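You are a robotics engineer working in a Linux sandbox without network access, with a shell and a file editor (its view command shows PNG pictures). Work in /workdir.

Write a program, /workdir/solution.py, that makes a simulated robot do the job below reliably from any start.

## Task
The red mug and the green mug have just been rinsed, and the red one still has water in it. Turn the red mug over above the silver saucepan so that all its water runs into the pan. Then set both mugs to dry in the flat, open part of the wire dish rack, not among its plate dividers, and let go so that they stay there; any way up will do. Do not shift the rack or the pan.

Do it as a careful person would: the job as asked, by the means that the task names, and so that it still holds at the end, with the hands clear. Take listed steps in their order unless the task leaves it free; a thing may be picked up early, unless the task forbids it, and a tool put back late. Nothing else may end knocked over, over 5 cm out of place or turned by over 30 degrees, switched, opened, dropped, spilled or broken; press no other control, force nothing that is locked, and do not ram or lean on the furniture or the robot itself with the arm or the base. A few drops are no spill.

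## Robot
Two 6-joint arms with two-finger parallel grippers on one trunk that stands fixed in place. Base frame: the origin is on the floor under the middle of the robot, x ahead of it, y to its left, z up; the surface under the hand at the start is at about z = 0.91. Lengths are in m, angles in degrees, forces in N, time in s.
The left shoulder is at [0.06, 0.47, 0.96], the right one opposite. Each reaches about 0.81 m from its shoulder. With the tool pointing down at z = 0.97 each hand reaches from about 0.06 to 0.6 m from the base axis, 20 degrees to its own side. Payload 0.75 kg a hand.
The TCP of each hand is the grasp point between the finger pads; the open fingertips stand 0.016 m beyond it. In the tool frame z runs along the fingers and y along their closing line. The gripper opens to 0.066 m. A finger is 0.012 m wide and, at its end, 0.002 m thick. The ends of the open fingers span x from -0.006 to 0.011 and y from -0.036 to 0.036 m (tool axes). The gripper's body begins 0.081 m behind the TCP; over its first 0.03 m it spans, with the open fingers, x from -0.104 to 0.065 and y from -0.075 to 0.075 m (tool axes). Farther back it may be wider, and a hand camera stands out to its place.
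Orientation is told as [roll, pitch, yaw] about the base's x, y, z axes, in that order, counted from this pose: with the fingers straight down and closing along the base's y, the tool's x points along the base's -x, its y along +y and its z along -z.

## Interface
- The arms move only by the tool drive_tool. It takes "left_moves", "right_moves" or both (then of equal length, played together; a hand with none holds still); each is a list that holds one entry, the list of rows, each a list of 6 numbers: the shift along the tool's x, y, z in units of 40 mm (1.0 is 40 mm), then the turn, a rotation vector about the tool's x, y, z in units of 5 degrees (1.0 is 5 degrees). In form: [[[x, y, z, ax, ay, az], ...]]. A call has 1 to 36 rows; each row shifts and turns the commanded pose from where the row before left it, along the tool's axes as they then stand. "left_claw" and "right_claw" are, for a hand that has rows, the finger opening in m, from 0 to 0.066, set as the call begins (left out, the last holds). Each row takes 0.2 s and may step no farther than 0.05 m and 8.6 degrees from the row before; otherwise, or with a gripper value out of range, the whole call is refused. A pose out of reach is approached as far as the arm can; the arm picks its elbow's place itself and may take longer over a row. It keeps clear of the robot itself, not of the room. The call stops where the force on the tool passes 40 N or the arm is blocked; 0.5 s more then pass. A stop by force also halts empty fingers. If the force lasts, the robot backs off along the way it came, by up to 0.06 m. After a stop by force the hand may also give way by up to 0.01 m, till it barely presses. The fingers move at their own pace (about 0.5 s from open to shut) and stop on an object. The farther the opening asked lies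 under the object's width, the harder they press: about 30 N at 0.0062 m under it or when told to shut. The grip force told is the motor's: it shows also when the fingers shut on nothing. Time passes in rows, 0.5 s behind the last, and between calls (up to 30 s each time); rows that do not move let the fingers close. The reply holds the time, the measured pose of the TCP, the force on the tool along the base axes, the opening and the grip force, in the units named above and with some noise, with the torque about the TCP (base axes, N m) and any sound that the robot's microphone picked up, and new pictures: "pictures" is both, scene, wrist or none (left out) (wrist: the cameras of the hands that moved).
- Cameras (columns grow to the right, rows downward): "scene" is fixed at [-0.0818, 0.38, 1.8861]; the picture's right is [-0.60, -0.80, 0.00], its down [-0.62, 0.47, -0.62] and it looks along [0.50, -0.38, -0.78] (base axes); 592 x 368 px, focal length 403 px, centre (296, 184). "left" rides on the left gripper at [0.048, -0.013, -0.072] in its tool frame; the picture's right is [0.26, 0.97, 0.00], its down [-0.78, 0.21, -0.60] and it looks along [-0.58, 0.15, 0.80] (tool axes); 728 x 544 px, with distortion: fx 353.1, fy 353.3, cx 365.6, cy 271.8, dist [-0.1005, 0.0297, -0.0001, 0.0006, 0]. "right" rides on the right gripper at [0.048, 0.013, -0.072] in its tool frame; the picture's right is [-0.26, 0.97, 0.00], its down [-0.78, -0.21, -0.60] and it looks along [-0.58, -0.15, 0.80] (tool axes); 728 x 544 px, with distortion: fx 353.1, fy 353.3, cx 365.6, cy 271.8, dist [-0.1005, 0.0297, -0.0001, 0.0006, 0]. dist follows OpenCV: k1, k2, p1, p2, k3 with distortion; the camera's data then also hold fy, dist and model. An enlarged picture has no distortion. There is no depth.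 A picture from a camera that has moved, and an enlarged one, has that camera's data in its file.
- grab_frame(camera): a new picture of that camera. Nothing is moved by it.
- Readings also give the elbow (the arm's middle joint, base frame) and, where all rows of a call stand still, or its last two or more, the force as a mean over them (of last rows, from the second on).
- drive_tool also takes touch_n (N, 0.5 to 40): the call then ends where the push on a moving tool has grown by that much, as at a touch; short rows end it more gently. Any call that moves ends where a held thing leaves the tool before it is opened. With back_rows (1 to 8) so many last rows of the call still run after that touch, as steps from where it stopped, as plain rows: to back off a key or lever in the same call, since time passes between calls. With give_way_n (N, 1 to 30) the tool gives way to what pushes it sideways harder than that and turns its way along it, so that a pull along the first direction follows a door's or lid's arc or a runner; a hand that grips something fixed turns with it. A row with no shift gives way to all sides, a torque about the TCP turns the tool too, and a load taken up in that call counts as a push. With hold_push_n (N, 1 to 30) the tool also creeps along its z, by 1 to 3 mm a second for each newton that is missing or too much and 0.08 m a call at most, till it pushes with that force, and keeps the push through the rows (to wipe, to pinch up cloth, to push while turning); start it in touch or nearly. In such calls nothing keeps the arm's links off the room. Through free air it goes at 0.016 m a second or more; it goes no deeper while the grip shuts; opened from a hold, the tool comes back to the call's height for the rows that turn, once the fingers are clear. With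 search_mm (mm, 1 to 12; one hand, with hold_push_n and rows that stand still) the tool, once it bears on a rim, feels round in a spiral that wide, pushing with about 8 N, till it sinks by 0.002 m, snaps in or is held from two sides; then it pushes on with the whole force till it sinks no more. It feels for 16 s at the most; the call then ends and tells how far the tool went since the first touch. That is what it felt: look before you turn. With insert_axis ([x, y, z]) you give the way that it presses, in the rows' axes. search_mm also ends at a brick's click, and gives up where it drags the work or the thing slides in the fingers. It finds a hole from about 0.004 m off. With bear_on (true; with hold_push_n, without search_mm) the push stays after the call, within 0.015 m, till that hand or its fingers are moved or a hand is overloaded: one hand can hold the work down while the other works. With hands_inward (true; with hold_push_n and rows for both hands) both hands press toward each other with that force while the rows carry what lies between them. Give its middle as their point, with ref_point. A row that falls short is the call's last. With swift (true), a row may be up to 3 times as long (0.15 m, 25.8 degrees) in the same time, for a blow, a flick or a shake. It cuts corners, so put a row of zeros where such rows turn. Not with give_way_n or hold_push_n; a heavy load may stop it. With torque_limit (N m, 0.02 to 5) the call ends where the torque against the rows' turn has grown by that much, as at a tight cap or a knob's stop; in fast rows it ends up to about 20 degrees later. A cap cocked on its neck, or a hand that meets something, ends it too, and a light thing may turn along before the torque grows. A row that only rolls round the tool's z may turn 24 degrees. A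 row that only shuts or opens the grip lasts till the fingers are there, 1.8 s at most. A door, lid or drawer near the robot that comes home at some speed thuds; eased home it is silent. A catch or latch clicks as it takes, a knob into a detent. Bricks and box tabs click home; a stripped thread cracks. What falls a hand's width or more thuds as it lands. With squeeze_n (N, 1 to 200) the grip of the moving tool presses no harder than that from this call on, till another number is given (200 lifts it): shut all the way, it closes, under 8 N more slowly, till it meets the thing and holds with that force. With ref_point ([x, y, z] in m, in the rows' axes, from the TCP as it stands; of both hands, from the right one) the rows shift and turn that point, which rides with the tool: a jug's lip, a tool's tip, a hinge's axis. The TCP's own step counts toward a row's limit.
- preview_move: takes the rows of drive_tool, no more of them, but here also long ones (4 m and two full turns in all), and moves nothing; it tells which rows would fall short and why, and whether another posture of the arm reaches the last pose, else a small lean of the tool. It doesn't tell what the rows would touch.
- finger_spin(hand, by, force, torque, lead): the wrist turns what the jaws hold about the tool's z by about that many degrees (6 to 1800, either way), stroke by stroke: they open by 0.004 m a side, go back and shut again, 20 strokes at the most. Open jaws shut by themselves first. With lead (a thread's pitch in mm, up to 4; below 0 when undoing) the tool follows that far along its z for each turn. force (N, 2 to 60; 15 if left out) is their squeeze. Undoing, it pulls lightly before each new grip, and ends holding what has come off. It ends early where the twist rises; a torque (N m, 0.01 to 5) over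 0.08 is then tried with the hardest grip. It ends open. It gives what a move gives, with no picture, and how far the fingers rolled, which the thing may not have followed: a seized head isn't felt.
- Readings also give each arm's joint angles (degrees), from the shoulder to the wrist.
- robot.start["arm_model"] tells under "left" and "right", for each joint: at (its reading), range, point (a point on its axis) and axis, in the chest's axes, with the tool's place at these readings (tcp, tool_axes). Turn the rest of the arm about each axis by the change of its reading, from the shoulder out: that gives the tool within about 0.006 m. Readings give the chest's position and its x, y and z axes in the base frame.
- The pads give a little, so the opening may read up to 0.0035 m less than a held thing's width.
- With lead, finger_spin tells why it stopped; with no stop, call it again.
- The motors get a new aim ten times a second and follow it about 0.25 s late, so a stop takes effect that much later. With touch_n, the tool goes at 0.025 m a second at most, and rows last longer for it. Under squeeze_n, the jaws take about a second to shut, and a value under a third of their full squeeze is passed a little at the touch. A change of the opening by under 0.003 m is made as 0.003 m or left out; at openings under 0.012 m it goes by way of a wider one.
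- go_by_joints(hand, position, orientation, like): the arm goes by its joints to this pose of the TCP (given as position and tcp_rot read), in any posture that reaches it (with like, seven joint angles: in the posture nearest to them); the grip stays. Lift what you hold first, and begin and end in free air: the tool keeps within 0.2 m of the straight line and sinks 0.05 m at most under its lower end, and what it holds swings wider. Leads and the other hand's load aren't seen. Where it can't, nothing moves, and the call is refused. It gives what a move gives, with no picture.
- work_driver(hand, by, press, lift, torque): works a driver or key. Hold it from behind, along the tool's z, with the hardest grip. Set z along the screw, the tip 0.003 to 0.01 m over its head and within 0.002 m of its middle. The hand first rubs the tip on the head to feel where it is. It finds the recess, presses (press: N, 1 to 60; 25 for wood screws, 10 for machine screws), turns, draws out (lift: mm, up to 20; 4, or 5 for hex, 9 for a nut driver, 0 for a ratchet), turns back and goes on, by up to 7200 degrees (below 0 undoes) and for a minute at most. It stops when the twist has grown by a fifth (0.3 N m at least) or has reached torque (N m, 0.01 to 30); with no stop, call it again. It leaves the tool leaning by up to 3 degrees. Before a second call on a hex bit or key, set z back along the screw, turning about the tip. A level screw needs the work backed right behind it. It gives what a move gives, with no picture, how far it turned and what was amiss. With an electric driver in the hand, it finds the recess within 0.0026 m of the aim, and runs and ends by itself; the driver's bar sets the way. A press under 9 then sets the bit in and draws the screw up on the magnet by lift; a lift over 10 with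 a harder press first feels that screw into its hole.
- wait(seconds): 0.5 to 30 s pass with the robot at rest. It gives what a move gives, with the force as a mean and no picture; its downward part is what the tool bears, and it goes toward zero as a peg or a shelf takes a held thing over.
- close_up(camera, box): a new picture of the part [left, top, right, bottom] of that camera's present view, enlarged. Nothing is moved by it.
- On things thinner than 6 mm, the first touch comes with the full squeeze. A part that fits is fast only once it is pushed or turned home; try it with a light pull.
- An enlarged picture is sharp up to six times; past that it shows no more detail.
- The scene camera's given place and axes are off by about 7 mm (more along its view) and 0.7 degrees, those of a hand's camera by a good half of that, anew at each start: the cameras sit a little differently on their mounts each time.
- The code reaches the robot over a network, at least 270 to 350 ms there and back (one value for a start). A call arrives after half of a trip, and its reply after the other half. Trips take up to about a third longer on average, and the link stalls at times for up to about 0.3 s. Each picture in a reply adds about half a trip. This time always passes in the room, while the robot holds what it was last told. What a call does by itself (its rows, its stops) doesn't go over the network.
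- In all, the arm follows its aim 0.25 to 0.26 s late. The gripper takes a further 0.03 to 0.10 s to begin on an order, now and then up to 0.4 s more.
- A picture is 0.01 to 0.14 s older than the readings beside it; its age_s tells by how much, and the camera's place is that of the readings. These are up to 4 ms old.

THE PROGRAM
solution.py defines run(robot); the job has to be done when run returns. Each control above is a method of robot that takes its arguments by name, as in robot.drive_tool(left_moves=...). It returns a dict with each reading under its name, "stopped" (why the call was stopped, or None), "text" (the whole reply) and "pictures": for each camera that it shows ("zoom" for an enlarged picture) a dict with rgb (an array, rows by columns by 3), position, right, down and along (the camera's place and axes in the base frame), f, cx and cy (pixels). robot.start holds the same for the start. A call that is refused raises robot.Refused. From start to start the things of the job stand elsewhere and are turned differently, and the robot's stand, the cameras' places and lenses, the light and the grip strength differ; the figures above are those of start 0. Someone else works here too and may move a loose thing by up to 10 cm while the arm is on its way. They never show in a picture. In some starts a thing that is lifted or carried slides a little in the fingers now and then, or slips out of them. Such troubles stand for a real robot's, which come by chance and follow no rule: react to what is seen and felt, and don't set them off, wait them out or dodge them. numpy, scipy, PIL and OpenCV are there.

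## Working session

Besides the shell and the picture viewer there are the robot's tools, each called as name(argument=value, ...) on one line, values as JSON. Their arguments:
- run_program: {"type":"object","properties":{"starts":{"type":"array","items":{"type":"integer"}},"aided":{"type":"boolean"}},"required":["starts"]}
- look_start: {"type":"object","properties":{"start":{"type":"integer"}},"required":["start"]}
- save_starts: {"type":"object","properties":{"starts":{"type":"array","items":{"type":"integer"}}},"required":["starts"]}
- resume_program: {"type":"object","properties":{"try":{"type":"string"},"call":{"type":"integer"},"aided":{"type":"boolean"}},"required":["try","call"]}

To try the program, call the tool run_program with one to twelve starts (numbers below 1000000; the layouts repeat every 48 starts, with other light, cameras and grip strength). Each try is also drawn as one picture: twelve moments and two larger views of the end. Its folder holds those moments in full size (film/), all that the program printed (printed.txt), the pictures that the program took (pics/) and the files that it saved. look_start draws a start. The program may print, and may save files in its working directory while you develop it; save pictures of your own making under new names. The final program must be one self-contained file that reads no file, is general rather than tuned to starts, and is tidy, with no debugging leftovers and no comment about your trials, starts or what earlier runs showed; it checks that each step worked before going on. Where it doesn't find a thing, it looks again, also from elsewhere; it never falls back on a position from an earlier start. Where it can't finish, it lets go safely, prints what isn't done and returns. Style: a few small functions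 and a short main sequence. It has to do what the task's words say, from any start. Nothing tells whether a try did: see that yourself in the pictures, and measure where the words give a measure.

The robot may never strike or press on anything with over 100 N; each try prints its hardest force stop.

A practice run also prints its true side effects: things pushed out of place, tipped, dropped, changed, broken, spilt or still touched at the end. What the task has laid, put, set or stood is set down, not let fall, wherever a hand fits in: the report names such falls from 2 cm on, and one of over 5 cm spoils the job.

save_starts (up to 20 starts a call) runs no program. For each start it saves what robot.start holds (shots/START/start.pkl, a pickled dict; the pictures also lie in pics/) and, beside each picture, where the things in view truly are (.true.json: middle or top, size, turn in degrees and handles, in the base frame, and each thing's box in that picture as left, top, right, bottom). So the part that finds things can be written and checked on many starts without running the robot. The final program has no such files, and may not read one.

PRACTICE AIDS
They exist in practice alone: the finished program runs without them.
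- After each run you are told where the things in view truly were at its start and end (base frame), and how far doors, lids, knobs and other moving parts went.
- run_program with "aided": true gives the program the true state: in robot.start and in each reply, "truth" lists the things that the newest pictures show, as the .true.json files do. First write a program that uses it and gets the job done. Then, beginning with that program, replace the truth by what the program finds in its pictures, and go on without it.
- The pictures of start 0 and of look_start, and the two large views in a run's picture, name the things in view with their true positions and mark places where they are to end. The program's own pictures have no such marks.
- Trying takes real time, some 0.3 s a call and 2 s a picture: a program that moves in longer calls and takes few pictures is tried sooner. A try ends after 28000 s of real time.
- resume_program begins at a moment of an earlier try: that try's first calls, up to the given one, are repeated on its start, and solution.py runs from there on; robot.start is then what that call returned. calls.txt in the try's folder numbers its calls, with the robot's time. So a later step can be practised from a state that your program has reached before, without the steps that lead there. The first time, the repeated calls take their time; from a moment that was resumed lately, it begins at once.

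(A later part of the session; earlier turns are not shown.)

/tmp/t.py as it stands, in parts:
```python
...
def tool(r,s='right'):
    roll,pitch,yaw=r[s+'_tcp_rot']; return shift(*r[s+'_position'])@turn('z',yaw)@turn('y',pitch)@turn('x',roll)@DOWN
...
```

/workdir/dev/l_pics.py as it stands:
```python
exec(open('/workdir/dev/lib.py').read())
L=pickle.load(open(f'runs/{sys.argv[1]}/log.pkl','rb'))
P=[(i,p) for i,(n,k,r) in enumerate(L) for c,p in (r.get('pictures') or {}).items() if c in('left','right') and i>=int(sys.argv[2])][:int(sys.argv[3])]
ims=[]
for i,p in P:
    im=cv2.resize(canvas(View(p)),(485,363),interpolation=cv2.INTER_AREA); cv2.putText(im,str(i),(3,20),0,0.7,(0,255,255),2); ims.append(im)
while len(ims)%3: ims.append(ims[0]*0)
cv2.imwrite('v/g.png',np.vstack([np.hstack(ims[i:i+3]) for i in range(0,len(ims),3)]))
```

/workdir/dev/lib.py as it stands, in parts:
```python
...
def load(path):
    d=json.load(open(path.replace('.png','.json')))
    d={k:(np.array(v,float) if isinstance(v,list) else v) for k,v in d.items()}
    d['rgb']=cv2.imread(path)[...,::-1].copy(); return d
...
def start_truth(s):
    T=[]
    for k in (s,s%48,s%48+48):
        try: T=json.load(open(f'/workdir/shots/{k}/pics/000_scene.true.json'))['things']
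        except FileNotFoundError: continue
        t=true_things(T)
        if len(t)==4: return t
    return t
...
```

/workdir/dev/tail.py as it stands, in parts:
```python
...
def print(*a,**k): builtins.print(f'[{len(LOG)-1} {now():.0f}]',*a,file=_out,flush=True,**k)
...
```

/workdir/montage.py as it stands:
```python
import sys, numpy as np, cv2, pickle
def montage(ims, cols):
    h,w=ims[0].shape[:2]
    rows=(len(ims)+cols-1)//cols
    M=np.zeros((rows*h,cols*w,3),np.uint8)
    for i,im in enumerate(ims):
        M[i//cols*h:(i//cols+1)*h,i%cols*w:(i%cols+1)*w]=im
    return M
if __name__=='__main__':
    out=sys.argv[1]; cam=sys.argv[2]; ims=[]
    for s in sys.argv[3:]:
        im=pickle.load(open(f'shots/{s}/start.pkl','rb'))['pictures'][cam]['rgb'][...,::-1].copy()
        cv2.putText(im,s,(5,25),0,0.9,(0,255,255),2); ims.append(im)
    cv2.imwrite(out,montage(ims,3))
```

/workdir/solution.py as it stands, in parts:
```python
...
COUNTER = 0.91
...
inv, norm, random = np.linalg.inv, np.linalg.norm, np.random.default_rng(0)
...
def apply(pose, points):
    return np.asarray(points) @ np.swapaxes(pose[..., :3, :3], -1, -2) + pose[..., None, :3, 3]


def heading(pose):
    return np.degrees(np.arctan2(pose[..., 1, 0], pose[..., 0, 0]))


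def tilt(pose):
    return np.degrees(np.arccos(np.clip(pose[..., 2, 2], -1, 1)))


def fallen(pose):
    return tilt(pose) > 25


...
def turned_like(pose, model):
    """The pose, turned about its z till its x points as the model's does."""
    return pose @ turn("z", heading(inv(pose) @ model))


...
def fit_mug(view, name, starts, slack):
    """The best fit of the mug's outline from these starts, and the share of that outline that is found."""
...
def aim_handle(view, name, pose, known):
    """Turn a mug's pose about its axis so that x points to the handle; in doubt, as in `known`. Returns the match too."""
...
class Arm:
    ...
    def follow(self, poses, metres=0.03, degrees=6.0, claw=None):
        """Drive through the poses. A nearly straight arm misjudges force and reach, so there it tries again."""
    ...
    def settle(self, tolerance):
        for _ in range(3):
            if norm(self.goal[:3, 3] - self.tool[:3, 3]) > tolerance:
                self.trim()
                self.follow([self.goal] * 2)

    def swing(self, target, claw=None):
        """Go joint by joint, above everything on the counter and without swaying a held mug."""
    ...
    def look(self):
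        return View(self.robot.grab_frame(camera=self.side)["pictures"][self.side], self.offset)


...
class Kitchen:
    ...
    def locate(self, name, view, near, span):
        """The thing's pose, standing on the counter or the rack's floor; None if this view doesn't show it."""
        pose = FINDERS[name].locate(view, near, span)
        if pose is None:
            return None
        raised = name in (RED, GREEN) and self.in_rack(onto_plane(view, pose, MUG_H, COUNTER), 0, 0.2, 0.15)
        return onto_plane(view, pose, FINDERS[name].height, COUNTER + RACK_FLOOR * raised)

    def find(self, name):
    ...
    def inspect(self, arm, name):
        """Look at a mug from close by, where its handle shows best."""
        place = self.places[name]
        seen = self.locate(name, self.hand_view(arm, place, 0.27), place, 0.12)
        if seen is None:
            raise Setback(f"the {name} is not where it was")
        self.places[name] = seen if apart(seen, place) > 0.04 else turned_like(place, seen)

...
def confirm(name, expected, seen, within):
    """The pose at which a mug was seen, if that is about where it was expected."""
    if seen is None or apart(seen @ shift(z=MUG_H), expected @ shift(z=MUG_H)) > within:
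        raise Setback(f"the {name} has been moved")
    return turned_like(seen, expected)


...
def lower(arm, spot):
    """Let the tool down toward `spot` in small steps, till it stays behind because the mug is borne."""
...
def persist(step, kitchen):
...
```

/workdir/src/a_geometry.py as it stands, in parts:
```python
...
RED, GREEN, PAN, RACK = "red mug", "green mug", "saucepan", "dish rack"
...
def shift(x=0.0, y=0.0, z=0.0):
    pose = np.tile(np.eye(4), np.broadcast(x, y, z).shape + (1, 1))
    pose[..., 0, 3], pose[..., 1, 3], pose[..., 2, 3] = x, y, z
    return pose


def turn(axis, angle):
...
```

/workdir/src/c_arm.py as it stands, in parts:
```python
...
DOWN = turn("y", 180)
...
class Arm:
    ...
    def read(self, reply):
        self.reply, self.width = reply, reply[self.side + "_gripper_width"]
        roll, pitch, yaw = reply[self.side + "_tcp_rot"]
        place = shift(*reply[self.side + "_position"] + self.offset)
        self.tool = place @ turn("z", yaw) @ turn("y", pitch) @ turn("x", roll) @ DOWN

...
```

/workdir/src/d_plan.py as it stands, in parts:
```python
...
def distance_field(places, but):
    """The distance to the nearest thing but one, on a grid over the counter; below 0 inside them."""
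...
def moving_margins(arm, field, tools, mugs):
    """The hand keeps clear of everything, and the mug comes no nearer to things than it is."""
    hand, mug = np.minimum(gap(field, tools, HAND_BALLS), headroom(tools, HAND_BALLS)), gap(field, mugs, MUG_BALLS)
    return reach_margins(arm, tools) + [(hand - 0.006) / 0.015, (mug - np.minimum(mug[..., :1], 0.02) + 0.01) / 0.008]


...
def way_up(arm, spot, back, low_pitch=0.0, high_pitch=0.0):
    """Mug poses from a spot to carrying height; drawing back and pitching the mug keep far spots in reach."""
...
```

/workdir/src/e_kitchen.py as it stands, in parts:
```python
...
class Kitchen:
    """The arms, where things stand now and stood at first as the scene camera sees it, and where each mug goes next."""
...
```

```bash
cd /workdir; for d in runs/026*; do echo "## $d"; grep "DEEP\|PEEK\|Setback\|STOP\|SOUND\|slid" $d/out.txt | cut -c1-200; done
```

```text
## runs/026_start1039
[35 125] == DEEP green mug tip(lean 8 t 1.6 r 36.0 z 42.1)
[38 129]   PEEK shut w 0.0043 F 33.0 z -1 tilt 3 [(array([-3.,  4.,  1.]), 0, -132.0)]
[40 135]   PEEK up w 0.0036 F 32.5 z 142 tilt 2 [(array([  1.,   2., -12.]), 3, -131.0)]
[43 146]   PEEK later w 0.0036 F 33.0 z 146 tilt 3 [(array([  2.,   2., -12.]), 3, -131.0)]
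[44 146]   grasp slid 14.8 tip(lean 8 t 1.6 r 36.0 z 42.1) tip(lean 5 t -0.5 r 38.0 z 54.1) w 0.0036 (0.393 0.287 1.044 h-138 t5) T(0.388 0.298 1.043 h-131 t0) tilt3 m=(66, 138)
[71 222] == DEEP green mug tip(lean 5 t 1.0 r 36.0 z 41.3)
[75 228]   PEEK shut w 0.0041 F 33.3 z -2 tilt 3 [(array([3., 2., 4.]), 3, -126.0)]
[77 234]   PEEK up w 0.0041 F 32.7 z 146 tilt 3 [(array([3., 2., 3.]), 2, -126.0)]
[80 245]   PEEK later w 0.0041 F 34.0 z 147 tilt 3 [(array([4., 2., 2.]), 3, -126.0)]
[81 245]   grasp slid 6.4 tip(lean 5 t 1.0 r 36.0 z 41.3) tip(lean 3 t -2.5 r 38.2 z 41.1) w 0.0041 (0.394 0.287 1.059 h-135 t6) T(0.390 0.298 1.059 h-126 t0) tilt3 m=(64, 137)
## runs/026_start1041
[32 102] == DEEP red mug tip(lean 15 t 2.9 r -36.0 z 43.8)
[38 110]   PEEK shut w 0.0067 F 33.1 z -3 tilt 3 [(array([10., 14.,  3.]), 1, -10.0)]
[40 116]   PEEK up w 0.0063 F 33.0 z 148 tilt 4 [(array([11., 15.,  4.]), 3, -11.0)]
[43 127]   PEEK later w 0.0055 F 33.0 z 149 tilt 4 [(array([13., 15.,  3.]), 6, -13.0)]
[44 127]   grasp slid 8.0 tip(lean 15 t 2.9 r -36.0 z 43.8) tip(lean 9 t 0.8 r -37.5 z 42.5) w 0.0055 (0.277 -0.048 1.060 h-12 t10) T(0.280 -0.036 1.063 h-13 t0) tilt6 m=(77, 149)
[64 176] == DEEP green mug tip(lean 12 t 2.4 r 36.0 z 43.1)
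[68 182]   PEEK shut w 0.0053 F 32.6 z -2 tilt 0 [(array([13., 21.,  4.]), 3, 169.0)]
[70 189]   PEEK up w 0.005 F 33.6 z 143 tilt 1 [(array([13., 23.,  2.]), 1, 166.0)]
[73 199]   PEEK later w 0.005 F 32.9 z 146 tilt 1 [(array([13., 24.,  2.]), 2, 165.0)]
[74 199]   grasp slid 10.8 tip(lean 12 t 2.4 r 36.0 z 43.1) tip(lean 11 t 12.1 r 37.3 z 42.4) w 0.005 (0.294 0.287 1.057 h163 t1) T(0.311 0.298 1.057 h165 t0) tilt2 m=(71, 131)
[84 217] STOP stopped in row 4 (left hand): the force on the tool passed its limit at 40 N (the readings are from after the stop); the commanded pose is now the measured one []
[85 220] Setback stopped in row 4 (left hand): the force on the tool passed its limit at 40 N (the readings are from after the stop); the commanded pose is now the measured one
[96 248] == DEEP red mug tip(lean 13 t 2.6 r -36.0 z 43.4)
[100 253]   PEEK shut w 0.0063 F 33.1 z -4 tilt 3 [(array([12., 15.,  3.]), 0, -13.0)]
[102 260]   PEEK up w 0.0061 F 32.7 z 146 tilt 4 [(array([11., 16.,  2.]), 3, -13.0)]
[105 270]   PEEK later w 0.0061 F 32.9 z 147 tilt 5 [(array([12., 15.,  3.]), 4, -13.0)]
[106 270]   grasp slid 4.4 tip(lean 13 t 2.6 r -36.0 z 43.4) tip(lean 11 t 2.7 r -37.6 z 42.4) w 0.0061 (0.274 -0.047 1.057 h-13 t7) T(0.280 -0.035 1.060 h-13 t0) tilt4 m=(81, 153)
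[125 310] SOUND ['heard: thud']
[136 339] Setback the green mug is not to be seen
## runs/026_start1048
[33 102] == DEEP red mug tip(lean 11 t 2.2 r -36.0 z 42.9)
[39 110]   PEEK shut w 0.0049 F 30.2 z 10 tilt 2 [(array([-9., 19., -9.]), 2, -40.0)]
[41 117]   PEEK up w 0.0049 F 30.0 z 157 tilt 10 [(array([-6., 20., -9.]), 12, -39.0)]
[44 127]   PEEK later w 0.0049 F 29.5 z 158 tilt 10 [(array([ -6.,  19., -10.]), 12, -39.0)]
[45 127]   grasp slid 13.6 tip(lean 11 t 2.2 r -36.0 z 42.9) tip(lean 12 t 12.4 r -40.1 z 49.8) w 0.0049 (0.320 -0.101 1.060 h-35 t9) T(0.310 -0.081 1.055 h-39 t0) tilt12 m=(51, 120)
[66 176] == DEEP green mug tip(lean 13 t 2.5 r 36.0 z 43.3)
[69 180]   PEEK shut w 0.007 F 30.4 z -1 tilt 1 [(array([ 2., 24.,  2.]), 2, -144.0)]
[71 187]   PEEK up w 0.0049 F 29.9 z 145 tilt 2 [(array([ 7., 14.,  1.]), 8, -133.0)]
[74 197]   PEEK later w 0.0049 F 29.6 z 147 tilt 1 [(array([ 6., 14.,  0.]), 8, -133.0)]
[75 197]   grasp slid 15.6 tip(lean 13 t 2.5 r 36.0 z 43.3) tip(lean 3 t -3.9 r 36.0 z 45.4) w 0.0049 (0.329 0.107 1.055 h-138 t9) T(0.329 0.137 1.057 h-133 t0) tilt8 m=(74, 132)
[101 253] == DEEP red mug tip(lean 14 t 2.8 r -36.0 z 43.7)
[107 261]   PEEK shut w 0.0042 F 30.0 z 4 tilt 3 [(array([-9., 17., -1.]), 5, -47.0)]
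[109 267]   PEEK up w 0.0042 F 29.9 z 156 tilt 13 [(array([-7., 18., -2.]), 14, -46.0)]
[112 278]   PEEK later w 0.0038 F 30.2 z 158 tilt 13 [(array([-8., 18., -3.]), 14, -46.0)]
[113 278]   grasp slid 10.6 tip(lean 14 t 2.8 r -36.0 z 43.7) tip(lean 13 t 11.6 r -39.7 z 44.8) w 0.0038 (0.325 -0.083 1.066 h-40 t13) T(0.316 -0.067 1.061 h-46 t0) tilt14 m=(56, 127)
[137 332] == DEEP green mug tip(lean 8 t 1.7 r 36.0 z 42.2)
[143 341]   PEEK shut w 0.0059 F 30.1 z -3 tilt 1 [(array([ 3., 21.,  4.]), 2, -137.0)]
[145 347]   PEEK up w 0.0035 F 30.0 z 153 tilt 1 [(array([ 8., 14.,  3.]), 7, -125.0)]
[148 358]   PEEK later w 0.0038 F 29.5 z 151 tilt 1 [(array([ 7., 14.,  4.]), 7, -125.0)]
[149 358]   grasp slid 12.8 tip(lean 8 t 1.7 r 36.0 z 42.2) tip(lean 1 t -5.0 r 35.6 z 41.6) w 0.0038 (0.331 0.109 1.063 h-132 t8) T(0.331 0.139 1.065 h-125 t0) tilt7 m=(81, 155)
## runs/026_start1108
[30 100] == DEEP red mug tip(lean 18 t 3.6 r -36.0 z 44.6)
[34 105]   PEEK shut w 0.0064 F 33.0 z 1 tilt 4 [(array([-19., -24.,   2.]), 5, 39.0)]
[36 112]   PEEK up w 0.0062 F 32.8 z 142 tilt 14 [(array([-18., -22.,  -1.]), 15, 38.0)]
[39 122]   PEEK later w 0.0059 F 33.0 z 146 tilt 14 [(array([-18., -22.,  -1.]), 15, 38.0)]
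[40 122]   grasp slid 12.5 tip(lean 18 t 3.6 r -36.0 z 44.6) tip(lean 12 t 9.8 r -35.6 z 43.0) w 0.0059 (0.369 0.028 1.058 h44 t20) T(0.349 -0.004 1.057 h38 t0) tilt15 m=(60, 130)
[63 179] == DEEP green mug tip(lean 13 t 2.7 r -36.0 z 43.5)
[66 184]   PEEK shut w 0.0046 F 32.9 z 1 tilt 4 [(array([-22., -15.,   3.]), 5, 99.0)]
[68 190]   PEEK up w 0.0044 F 32.7 z 148 tilt 4 [(array([-21., -15.,   2.]), 6, 98.0)]
[71 201]   PEEK later w 0.0044 F 33.2 z 149 tilt 4 [(array([-21., -16.,   1.]), 5, 97.0)]
[72 201]   grasp slid 8.3 tip(lean 13 t 2.7 r -36.0 z 43.5) tip(lean 11 t 3.1 r -35.2 z 44.5) w 0.0044 (0.430 0.312 1.061 h100 t9) T(0.409 0.291 1.061 h97 t0) tilt5 m=(78, 187)
[97 256] == DEEP red mug tip(lean 18 t 3.6 r -36.0 z 44.6)
[102 263]   PEEK shut w 0.0053 F 33.0 z 1 tilt 4 [(array([-18., -23.,   3.]), 8, 30.0)]
[104 269]   PEEK up w 0.0037 F 33.2 z 140 tilt 13 [(array([-15., -21.,   1.]), 20, 25.0)]
[107 280]   PEEK later w 0.0037 F 33.8 z 145 tilt 14 [(array([-15., -21.,   1.]), 20, 24.0)]
[108 280]   grasp slid 15.5 tip(lean 18 t 3.6 r -36.0 z 44.6) tip(lean 7 t 5.6 r -35.6 z 42.6) w 0.0037 (0.375 0.034 1.059 h33 t25) T(0.351 -0.001 1.058 h24 t0) tilt20 m=(66, 149)
[131 337] == DEEP green mug tip(lean 12 t 2.4 r -36.0 z 43.1)
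[134 342]   PEEK shut w 0.004 F 33.0 z 3 tilt 5 [(array([-26., -17.,  -3.]), 1, 89.0)]
[136 348]   PEEK up w 0.004 F 33.3 z 148 tilt 4 [(array([-24., -18.,  -3.]), 2, 88.0)]
[139 359]   PEEK later w 0.004 F 32.8 z 149 tilt 5 [(array([-24., -18.,  -3.]), 2, 88.0)]
[140 359]   grasp slid 7.2 tip(lean 12 t 2.4 r -36.0 z 43.1) tip(lean 10 t 4.5 r -36.5 z 43.6) w 0.004 (0.432 0.309 1.061 h90 t8) T(0.409 0.286 1.057 h88 t0) tilt2 m=(75, 179)
## runs/026_start1117
[36 105] == DEEP red mug tip(lean 18 t 3.6 r -36.0 z 44.6)
[40 111]   PEEK shut w 0.0065 F 19.6 z 0 tilt 3 [(array([29., 10.,  2.]), 4, 94.0)]
[42 117]   PEEK up w 0.006 F 19.7 z 140 tilt 12 [(array([31., 12., -1.]), 14, 93.0)]
[45 128]   PEEK later w 0.0049 F 19.9 z 145 tilt 13 [(array([34., 13., -1.]), 18, 89.0)]
[46 128]   grasp slid 11.3 tip(lean 18 t 3.6 r -36.0 z 44.6) tip(lean 9 t 5.5 r -34.7 z 44.2) w 0.0049 (0.306 -0.010 1.056 h97 t22) T(0.331 -0.010 1.057 h89 t0) tilt18 m=(73, 151)
[66 176] == DEEP green mug tip(lean 16 t 3.1 r 36.0 z 44.1)
[70 182]   PEEK shut w 0.006 F 20.0 z -3 tilt 1 [(array([19., 25.,  6.]), 4, -99.0)]
[72 188]   PEEK up w 0.006 F 19.8 z 143 tilt 0 [(array([19., 24.,  6.]), 3, -99.0)]
[75 199]   PEEK later w 0.0047 F 20.4 z 143 tilt 0 [(array([24., 22.,  3.]), 8, -94.0)]
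[76 199]   grasp slid 9.7 tip(lean 16 t 3.1 r 36.0 z 44.1) tip(lean 6 t 2.5 r 35.7 z 42.7) w 0.0047 (0.369 0.196 1.055 h-95 t10) T(0.387 0.222 1.056 h-94 t0) tilt8 m=(65, 134)
[99 251] == DEEP red mug tip(lean 18 t 3.6 r -36.0 z 44.7)
[103 257]   PEEK shut w 0.0065 F 19.9 z 1 tilt 4 [(array([29.,  9.,  1.]), 3, 79.0)]
[105 263]   PEEK up w 0.0057 F 20.1 z 147 tilt 14 [(array([32., 12., -4.]), 17, 81.0)]
[108 274]   PEEK later w 0.0057 F 19.7 z 151 tilt 15 [(array([32., 12., -5.]), 17, 81.0)]
[109 274]   grasp slid 11.6 tip(lean 18 t 3.6 r -36.0 z 44.7) tip(lean 11 t 8.3 r -34.9 z 45.7) w 0.0057 (0.311 -0.001 1.059 h87 t21) T(0.337 -0.001 1.059 h81 t0) tilt17 m=(72, 144)
[131 327] == DEEP green mug tip(lean 11 t 2.3 r 36.0 z 43.0)
[137 335]   PEEK shut w 0.0055 F 19.9 z -6 tilt 0 [(array([19., 24.,  7.]), 2, -98.0)]
[138 341] STOP stopped in row 20 (left hand): the held thing left the tool; the commanded pose is now the measured one []
[138 341] Setback the mug is not in the fingers
## runs/026_start1150
[35 103] == DEEP red mug tip(lean 18 t 3.6 r -36.0 z 44.7)
[39 108]   PEEK shut w 0.0058 F 33.1 z -4 tilt 5 [(array([ 8., 11.,  9.]), 7, -152.0)]
[41 115]   PEEK up w 0.0093 F 1.4 z 140 tilt 13 [(array([  53.,  -52., -125.]), 44, -149.0)]
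[42 116] STOP stopped in row 1 (right hand): the held thing left the tool; the commanded pose is now the measured one []
[42 116] Setback the mug is not in the fingers
[54 150] == DEEP green mug tip(lean 13 t 2.5 r 36.0 z 43.3)
[58 156]   PEEK shut w 0.0051 F 33.2 z -1 tilt 4 [(array([19., 14.,  2.]), 8, 90.0)]
[60 162]   PEEK up w 0.0035 F 32.7 z 145 tilt 4 [(array([ 17.,  14., -23.]), 6, 91.0)]
[63 172]   PEEK later w 0.0035 F 32.9 z 147 tilt 4 [(array([ 18.,  14., -23.]), 6, 91.0)]
[64 172]   grasp slid 38.4 tip(lean 13 t 2.5 r 36.0 z 43.3) tip(lean -11 t -6.6 r 32.5 z 52.6) w 0.0035 (0.362 0.210 1.054 h94 t20) T(0.379 0.250 1.035 h91 t0) tilt6 m=(30, 123)
[67 181] Setback the mug is not borne where it should be
[74 191] SOUND ['heard: thud']
[75 191] Setback the green mug is not where it was
```

```bash
cd /workdir && cat > dev/hook.py <<'E'

def hook(side, lean):
    return shift(0.071, 0, 0.057) @ turn("z", 90 * np.sign(side)) @ turn("y", -lean) @ DOWN @ shift(-0.0025, 0, 0.008)
def hook_in(grasp): return shift(z=[0.05,0.012,0,0,0]) @ grasp @ shift(z=[-0.085,-0.065,-0.038,-0.02,0])
def plan_hook(arm,field,mug):
    def rate(side,lean,back,pitch):
        grasp=hook(side,lean); mugs=way_up(arm,mug,back,0,pitch)
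        return moving_margins(arm,field,np.concatenate([mug@hook_in(grasp),mugs@grasp],-3),mugs),3*back+pitch/100+(90-lean)/40
    best=optimise(rate,[(-1,1),(60,80),(0,0.1),(0,15)],600)
    return None if best is None else (hook(*best[:2]),*best[2:])
E
cat > dev/t_hook.py <<'E'
exec(open('/workdir/dev/lib.py').read()); exec(open('/workdir/dev/hook.py').read())
np.set_printoptions(precision=1)
class R: pass
_optimise=optimise
def optimise(rate,bounds,count,needed=0.0):
    global LEAST,BEST
    best=_optimise(rate,bounds,count,-99); margins,cost=rate(*best[:,None,None]); LEAST=np.array([m.min() for m in margins]); BEST=best
    return best if LEAST.min()>needed else None
for s in map(int,sys.argv[1:]):
    s%=48; r=R(); r.start=pickle.load(open(f'shots/{s}/start.pkl','rb')); K=Kitchen(r); K.places=start_truth(s)
    for name in (RED,GREEN):
        for arm in K.arms:
            p=plan_hook(arm,distance_field(K.places,name),K.places[name]); print(s,name,arm.side,p is not None,LEAST,BEST)
E
python3 dev/t_hook.py 1150 1117 1114 1108 1039 1041 1048
```

```text
46 red mug left True [0.6 2.4 0.3 9.7] [ 0.8 74.1  0.  13.9]
46 red mug right False [ 2.9  2.6 -1.   9.7] [-0.6 60.   0.   0. ]
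46 green mug left True [ 0.5  2.4  1.8 17.6] [-0.3 60.   0.   0. ]
46 green mug right False [-3.4  2.8  0.4 17.6] [-0.9 72.7  0.   4.2]
13 red mug left True [2.4 2.6 1.1 8.2] [-1.  66.7  0.   0. ]
13 red mug right True [1.3 2.6 0.9 8.2] [-0.3 67.9  0.   0. ]
13 green mug left True [2.4 2.6 0.2 3.8] [ 0.4 75.2  0.   0. ]
13 green mug right False [-1.2  2.8  0.2  3.8] [ 1.  75.3  0.   1.7]
10 red mug left False [ 1.4  2.7 -3.5  7.4] [-0.9 74.1  0.   0. ]
10 red mug right False [-1.4  2.8 -2.4  7.7] [ 0.5 60.   0.   5.9]
10 green mug left False [ 1.3  2.6 -2.4  3.9] [-1.  60.   0.   1.5]
10 green mug right False [-2.5  2.8 -1.4  3.9] [ 0.6 75.   0.   4.3]
4 red mug left True [0.9 2.3 0.5 8.9] [-0.7 72.3  0.  12.2]
4 red mug right False [-0.6  2.3  0.5  8.9] [ 0.3 61.7  0.   0. ]
4 green mug left True [0.6 2.4 1.8 4.9] [-0.6 60.   0.   0. ]
4 green mug right False [-3.7  2.8  0.4  4.9] [-0.8 73.4  0.   3.9]
31 red mug left True [1.8 2.4 1.1 7.1] [ 0.8 66.1  0.   0. ]
31 red mug right False [-0.8  2.5  0.3  7.1] [-0.2 64.5  0.   0. ]
31 green mug left False [-0.2  0.8  1.8  4.1] [ 0.7 60.   0.   0. ]
31 green mug right False [-5.1  2.9  1.8  4.1] [ 0.6 60.   0.   0. ]
33 red mug left True [ 2.   2.6  0.1 10.5] [-1.  60.9  0.   0. ]
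33 red mug right True [ 2.2  2.4  0.3 10.5] [ 0.2 74.   0.   0. ]
33 green mug left True [ 0.1  2.4  1.8 12.9] [ 0.4 60.   0.   0. ]
33 green mug right False [-0.6  2.1  0.4 12.9] [-0.8 72.8  0.   5.2]
40 red mug left False [-1.5  2.8 -2.2  8.7] [-0.8 60.   0.   0. ]
40 red mug right False [ 0.1  2.4 -1.   8.7] [ 0.7 79.6  0.   0. ]
40 green mug left True [ 0.4  0.9  1.  12.3] [ 0.5 67.1  0.  10.4]
40 green mug right False [ 1.4  2.6 -1.  12.3] [-0.8 60.   0.   8.3]
```

```bash
cd /workdir && cat > dev/x_hook.py <<'E'

def peek(arm,tag):
    r=arm.robot.grab_frame(camera=arm.side); m=arm.tool@inv(arm.grasp)
    c=sorted([o for o in r['truth'] if o['name']=='mug'],key=lambda o:norm(np.array(o['centre'])-apply(m,[0.019,0,0.047])[0]))
    print('  PEEK',tag,'w',arm.width,'F',arm.reply[arm.side+'_gripper_force'],'z %.0f'%((m[2,3]-COUNTER)*1000),'tilt %.0f'%tilt(m),[(((np.array(o['centre'])-apply(m,[0.019,0,0.0475])[0])*1000).round(),o['tilt'],o['yaw']) for o in c[:1]])
RELEASED=0.028
def experiment(robot):
    K=Kitchen(robot); persist(survey,K); arm=K.arms[0]
    for name in (RED,GREEN):
        K.inspect(arm,name)
        for attempt in range(5):
            try:
                mug=K.places[name]
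                plan=plan_hook(arm,distance_field(K.places,name),mug)
                if plan is None: break
                grasp,back,pitch=plan; way=hook_in(grasp)
                if attempt==0: arm.swing(shift(z=0.08)@mug@way[0],claw=0.028)
                for stage in way[:-1]:
                    arm.follow([mug@stage],metres=0.015); arm.settle(0.003); v=arm.look()
                    seen,share=fit_mug(v,name,[mug],[0.012,0.012,0.012,2,2,0.01]); seen=turned_like(seen,mug)
                    aimed,sc=aim_handle(v,name,seen,mug); print('  share %.2f handle %.2f %.0f'%(share,sc,heading(inv(mug)@aimed)))
                    if share>0.12: mug=confirm(name,mug,seen,0.025)
                print('== HOOK',name)
                arm.follow([mug@grasp],metres=0.008); arm.settle(0.002)
                arm.load,arm.grasp=name,grasp
                arm.follow([arm.goal]*5,claw=0.0); peek(arm,'shut')
                path=way_up(arm,mug,back,0,pitch)
                arm.follow(path[1:]@grasp,metres=0.008); peek(arm,'up')
                arm.follow([arm.goal@turn('x',8),arm.goal],degrees=1); peek(arm,'later')
                sag=arm.bias
                arm.follow(path[::-1][1:-1]@grasp,metres=0.015); arm.settle(0.004)
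                try: lower(arm,mug@grasp)
                except Setback as e: print(e)
                peek(arm,'down')
                arm.load=None; arm.bias=sag
                arm.follow([mug@grasp]*4,claw=0.028); arm.follow(mug@way[::-1][1:],metres=0.01)
                seen=K.locate(name,arm.look(),mug,0.04)
                if seen is None or fallen(seen): break
                K.places[name]=seen
            except Setback as e:
                print('Setback',e); arm.load=None
                arm.follow([arm.goal]*3,claw=0.028); arm.follow([arm.goal@shift(z=-0.06)])
                try:
                    arm.follow([shift(z=0.1)@arm.goal]); K.find(name); K.inspect(arm,name)
                    if fallen(K.places[name]): break
                except Setback: break
        arm.follow([shift(z=0.12)@arm.goal])
E
cat src/*.py dev/tail.py dev/hook.py dev/x_hook.py > solution.py
```

```text
(no output)
```

run_program(starts=[1117,1108,1150,1039], aided=true)

```text
start 1117: the program ran to its end; ended at 335 s after 150 calls; force stops 0; side effects: none; picture: runs/027_start1117/film.png
truly, at the start (base frame, m): mug middle [0.338, 0.022, 0.957], turned 88.0 degrees; saucepan middle [0.69, -0.258, 0.977], turned 13.0 degrees; mug middle [0.385, 0.207, 0.957], turned -93.0 degrees; tumbler middle [0.6, -0.475, 0.956], turned -90.0 degrees; mug middle [0.61, -0.61, 0.957], turned -120.0 degrees
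truly, at the end (base frame, m): mug middle [0.368, 0.02, 0.957], turned 71.0 degrees; saucepan middle [0.69, -0.258, 0.977], turned 13.0 degrees; dish rack top [0.714, 0.125, 0.934], turned 94.0 degrees; mug middle [0.385, 0.207, 0.957], turned -93.0 degrees; mug middle [0.43, -0.868, 0.957], turned -90.0 degrees; dish rack middle [0.631, 0.12, 0.973], turned 94.0 degrees
truly, parts that move: dishwasher power button slides from 0 (shut) to 2 (open) mm: -0 at the start, -0 to -0 on the way, -0 at the end; dishwasher program dial turns from 0 (shut) to 240 (open) degrees: 0 at the start, 0 to 0 on the way, 0 at the end; crockery cupboard drawer slides from 0 (shut) to 487 (open) mm: 0 at the start, 0 to 0 on the way, 0 at the end; dishwasher start button slides from 0 (shut) to 2 (open) mm: -0 at the start, -0 to -0 on the way, -0 at the end

start 1108: the program ran to its end; ended at 221 s after 77 calls; force stops 0; side effects: green mug was dropped, not set down; mug was let fall 6 cm into its place; picture: runs/027_start1108/film.png
truly, at the start (base frame, m): mug middle [0.373, 0.019, 0.957], turned 33.0 degrees; saucepan middle [0.695, -0.169, 0.977], turned 1.0 degrees; dish rack top [0.733, 0.274, 0.934], turned 87.0 degrees; mug middle [0.403, 0.313, 0.957], turned 101.0 degrees; mug middle [0.43, -0.718, 0.957], turned -90.0 degrees; mug middle [0.61, -0.46, 0.957], turned -120.0 degrees; tumbler middle [0.6, -0.325, 0.956], turned -90.0 degrees; teapot lid middle [0.65, -0.674, 1.039], turned -90.0 degrees; dish rack middle [0.65, 0.278, 0.973], turned 87.0 degrees; teapot middle [0.65, -0.67, 0.969], turned -90.0 degrees
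truly, at the end (base frame, m): mug middle [0.383, -0.001, 0.957], turned -2.0 degrees; saucepan middle [0.695, -0.169, 0.977], turned 1.0 degrees; dish rack top [0.733, 0.274, 0.934], turned 87.0 degrees; mug middle [0.454, 0.382, 0.957], turned 49.0 degrees; mug middle [0.43, -0.718, 0.957], turned -90.0 degrees; dish rack middle [0.65, 0.278, 0.973], turned 87.0 degrees
truly, parts that move: kettle switch turns from 0 (shut) to 14 (open) degrees: 0 at the start, 0 to 0 on the way, 0 at the end

start 1150: the program ran to its end; ended at 279 s after 97 calls; force stops 0; side effects: green mug was dropped, not set down; mug was let fall 91 cm into its place; picture: runs/027_start1150/film.png
truly, at the start (base frame, m): mug middle [0.421, -0.084, 0.957], turned -158.0 degrees; saucepan middle [0.632, -0.255, 0.977], turned 177.0 degrees; dish rack top [0.637, 0.1, 0.934], turned -90.0 degrees; mug middle [0.375, 0.266, 0.957], turned 91.0 degrees; tumbler middle [0.65, -0.475, 0.956], turned -90.0 degrees; mug middle [0.66, -0.61, 0.957], turned -120.0 degrees
truly, at the end (base frame, m): mug middle [0.421, -0.084, 0.957], turned -158.0 degrees; saucepan middle [0.632, -0.255, 0.977], turned 177.0 degrees; dish rack top [0.637, 0.1, 0.934], turned -90.0 degrees; mug middle [0.235, 0.63, 0.037], turned 73.0 degrees; tumbler middle [0.65, -0.475, 0.956], turned -90.0 degrees; mug middle [0.66, -0.61, 0.957], turned -120.0 degrees

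start 1039: the program ran to its end; ended at 311 s after 158 calls; force stops 0; side effects: none; picture: runs/027_start1039/film.png
truly, at the start (base frame, m): mug middle [0.305, 0.125, 0.957], turned -122.0 degrees; saucepan middle [0.449, -0.163, 0.977], turned 163.0 degrees; dish rack top [0.537, 0.2, 0.934], turned -90.0 degrees; mug middle [0.37, 0.29, 0.957], turned -134.0 degrees; mug middle [0.56, -0.51, 0.957], turned -120.0 degrees; tumbler middle [0.55, -0.375, 0.956], turned -90.0 degrees; mug middle [0.38, -0.768, 0.957], turned -90.0 degrees; teapot lid middle [0.6, -0.724, 1.039], turned -90.0 degrees; teapot middle [0.6, -0.72, 0.969], turned -90.0 degrees
truly, at the end (base frame, m): mug middle [0.358, 0.056, 0.957], turned -132.0 degrees; saucepan middle [0.449, -0.163, 0.977], turned 163.0 degrees; dish rack top [0.537, 0.2, 0.934], turned -90.0 degrees; mug middle [0.37, 0.29, 0.957], turned -134.0 degrees; mug middle [0.38, -0.768, 0.957], turned -90.0 degrees; dish rack middle [0.62, 0.2, 0.973], turned -90.0 degrees
truly, parts that move: kettle switch turns from 0 (shut) to 14 (open) degrees: 0 at the start, 0 to 0 on the way, 0 at the end; kettle lid turns from 0 (shut) to 82 (open) degrees: -0 at the start, -0 to -0 on the way, -0 at the end
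```

```bash
cd /workdir; for d in runs/027*; do echo "## $d"; grep "HOOK\|PEEK\|Setback\|STOP\|SOUND\|share\|borne" $d/out.txt | cut -c1-150 | head -48; done; python3 dev/l_pics.py 027_start1108 20 12
```

```text
## runs/027_start1039
[25 92]   share 0.47 handle 0.46 8
[27 94]   share 0.54 handle 0.52 -6
[30 98]   share 0.50 handle 0.48 -2
[32 100]   share 0.35 handle 0.46 -0
[32 100] == HOOK red mug
[38 107]   PEEK shut w 0.0132 F 33.0 z -2 tilt 1 [(array([ 1., -7.,  3.]), 1, -121.0)]
[40 114]   PEEK up w 0.0091 F 33.0 z 126 tilt 3 [(array([  6., -10., -18.]), 17, -126.0)]
[42 118]   PEEK later w 0.0094 F 33.0 z 138 tilt 2 [(array([  6., -13., -19.]), 20, -127.0)]
[47 125]   PEEK down w 0.0086 F 32.8 z -1 tilt 0 [(array([ 13., -14.,   1.]), 0, -132.0)]
[53 137]   share 0.44 handle 0.02 -50
[56 141]   share 0.68 handle 0.54 -8
[59 144]   share 0.51 handle 0.39 -2
[61 146]   share 0.34 handle 0.39 2
[61 146] == HOOK red mug
[64 150]   PEEK shut w 0.0134 F 33.6 z 1 tilt 2 [(array([-2., -5.,  0.]), 1, -128.0)]
[66 157]   PEEK up w 0.0098 F 32.8 z 137 tilt 2 [(array([ -0.,  -5., -14.]), 15, -130.0)]
[68 161]   PEEK later w 0.0098 F 33.4 z 145 tilt 1 [(array([  0.,  -6., -15.]), 15, -130.0)]
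[75 172]   PEEK down w 0.0125 F 33.7 z -2 tilt 2 [(array([ 2., -8.,  1.]), 0, -132.0)]
[81 185]   share 0.49 handle 0.46 4
[84 188]   share 0.58 handle 0.51 -6
[86 191]   share 0.48 handle 0.40 2
[88 193]   share 0.39 handle 0.41 2
[88 193] == HOOK red mug
[93 199]   PEEK shut w 0.0118 F 33.3 z -1 tilt 2 [(array([-5., -4.,  2.]), 0, -135.0)]
[95 205]   PEEK up w 0.0096 F 33.0 z 141 tilt 8 [(array([-1., -6., -5.]), 10, -139.0)]
[97 208]   PEEK later w 0.0096 F 33.1 z 144 tilt 8 [(array([-1., -7., -5.]), 10, -139.0)]
[103 217]   PEEK down w 0.0098 F 33.0 z 11 tilt 3 [(array([-4., -4., -4.]), 7, -137.0)]
[109 228]   share 0.43 handle 0.50 8
[112 232]   share 0.60 handle 0.45 2
[114 234]   share 0.49 handle 0.39 -4
[116 236]   share 0.38 handle 0.36 4
[116 236] == HOOK red mug
[119 240]   PEEK shut w 0.012 F 32.7 z 1 tilt 1 [(array([-4., -5.,  0.]), 1, -133.0)]
[121 246]   PEEK up w 0.0098 F 33.1 z 140 tilt 8 [(array([ 0., -8., -6.]), 10, -137.0)]
[123 249]   PEEK later w 0.0098 F 33.2 z 142 tilt 8 [(array([-0., -9., -7.]), 10, -137.0)]
[127 255]   PEEK down w 0.0098 F 32.8 z 13 tilt 1 [(array([-1., -8., -6.]), 9, -137.0)]
[133 266]   share 0.44 handle 0.50 12
[136 270]   share 0.51 handle 0.50 -2
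[138 272]   share 0.48 handle 0.40 0
[140 274]   share 0.35 handle 0.37 6
[140 274] == HOOK red mug
[143 278]   PEEK shut w 0.0122 F 32.5 z 1 tilt 1 [(array([-4., -5.,  0.]), 1, -132.0)]
[145 284]   PEEK up w 0.0098 F 33.2 z 139 tilt 8 [(array([-1., -8., -7.]), 10, -137.0)]
[147 286]   PEEK later w 0.0098 F 33.2 z 141 tilt 8 [(array([-1., -9., -6.]), 10, -137.0)]
[151 292]   PEEK down w 0.0098 F 33.6 z 13 tilt 1 [(array([-2., -8., -6.]), 9, -136.0)]
## runs/027_start1108
[29 111]   share 0.09 handle 0.03 54
[33 116]   share 0.06 handle 0.15 -168
[36 119]   share 0.08 handle 0.02 54
[38 121]   share 0.07 handle 0.02 52
[38 121] == HOOK red mug
[41 127] Setback the mug is not in the fingers
[57 176]   share 0.35 handle 0.42 -6
[59 179]   share 0.58 handle 0.56 8
[62 182]   share 0.12 handle 0.34 16
[64 184]   share 0.13 handle 0.18 -2
[64 184] == HOOK green mug
[68 190]   PEEK shut w 0.0106 F 32.8 z -1 tilt 3 [(array([0., 0., 1.]), 0, 92.0)]
[69 195] STOP stopped in row 19 (left hand): the held thing left the tool; the commanded pose is now the measured one []
[69 195] Setback the mug is not in the fingers
## runs/027_start1117
[27 98]   share 0.33 handle 0.14 12
[29 100]   share 0.56 handle 0.52 14
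[32 104]   share 0.13 handle 0.32 2
[34 105]   share 0.12 handle 0.31 0
[34 105] == HOOK red mug
[37 110]   PEEK shut w 0.0122 F 19.8 z -2 tilt 2 [(array([36., 26.,  3.]), 0, 83.0)]
[39 116]   PEEK up w 0.0101 F 19.7 z 126 tilt 2 [(array([37., 28., -8.]), 16, 82.0)]
[41 120]   PEEK later w 0.0101 F 19.8 z 149 tilt 1 [(array([37., 27., -9.]), 14, 82.0)]
[48 131]   PEEK down w 0.0122 F 20.6 z -3 tilt 2 [(array([38., 27.,  3.]), 0, 83.0)]
[54 143]   share 0.08 handle 0.34 -32
[57 146]   share 0.09 handle 0.20 -34
[59 148]   share 0.10 handle 0.05 -30
[62 152]   share 0.06 handle 0.02 54
[62 152] == HOOK red mug
[65 157] Setback the mug is not in the fingers
[77 194]   share 0.34 handle 0.14 12
[79 196]   share 0.53 handle 0.49 14
[82 200]   share 0.10 handle 0.38 0
[84 201]   share 0.11 handle 0.36 -2
[84 201] == HOOK red mug
[87 206]   PEEK shut w 0.0117 F 19.8 z -1 tilt 1 [(array([41., 25.,  2.]), 0, 80.0)]
[89 212]   PEEK up w 0.0099 F 20.2 z 125 tilt 3 [(array([39., 26., -7.]), 12, 79.0)]
[91 217]   PEEK later w 0.0099 F 20.4 z 147 tilt 1 [(array([39., 26., -7.]), 10, 79.0)]
[95 223]   PEEK down w 0.0099 F 19.9 z 11 tilt 1 [(array([40., 26., -5.]), 7, 79.0)]
[101 235]   share 0.09 handle 0.34 -32
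[104 239]   share 0.12 handle 0.20 -34
[106 241]   share 0.10 handle 0.06 -32
[109 244]   share 0.08 handle 0.02 54
[109 244] == HOOK red mug
[111 248] Setback the mug is not in the fingers
[123 283]   share 0.35 handle 0.31 0
[125 285]   share 0.45 handle 0.55 14
[128 289]   share 0.14 handle 0.42 4
[130 291]   share 0.15 handle 0.43 2
[130 291] == HOOK red mug
[133 295]   PEEK shut w 0.013 F 20.4 z -2 tilt 3 [(array([41., 25.,  4.]), 0, 73.0)]
[135 301]   PEEK up w 0.0099 F 20.5 z 125 tilt 3 [(array([ 40.,  26., -10.]), 16, 72.0)]
[137 305]   PEEK later w 0.0099 F 20.1 z 147 tilt 2 [(array([ 39.,  27., -13.]), 18, 70.0)]
[143 315]   PEEK down w 0.0125 F 19.8 z -3 tilt 2 [(array([41., 25.,  3.]), 0, 71.0)]
## runs/027_start1150
[27 97]   share 0.13 handle 0.37 8
[27 97] Setback the red mug has been moved
[38 133]   share 0.49 handle 0.37 2
[38 133] Setback the red mug has been moved
[48 170] STOP None ['left hand out of reach, approached as far as the arm can: row 4 (row 4: the arm is stretched; short by 0.003 m and 0.0 degrees)']
[58 191]   share 0.34 handle 0.46 0
[61 194]   share 0.48 handle 0.50 12
[63 196]   share 0.11 handle 0.36 16
[66 199]   share 0.07 handle 0.25 14
[66 199] == HOOK green mug
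[72 207]   PEEK shut w 0.0134 F 33.2 z 7 tilt 5 [(array([24., 29., -8.]), 3, 81.0)]
[73 212] SOUND ['heard: thud']
[73 212] STOP stopped in row 17 (left hand): the held thing left the tool; the commanded pose is now the measured one []
[73 212] Setback the mug is not in the fingers
```

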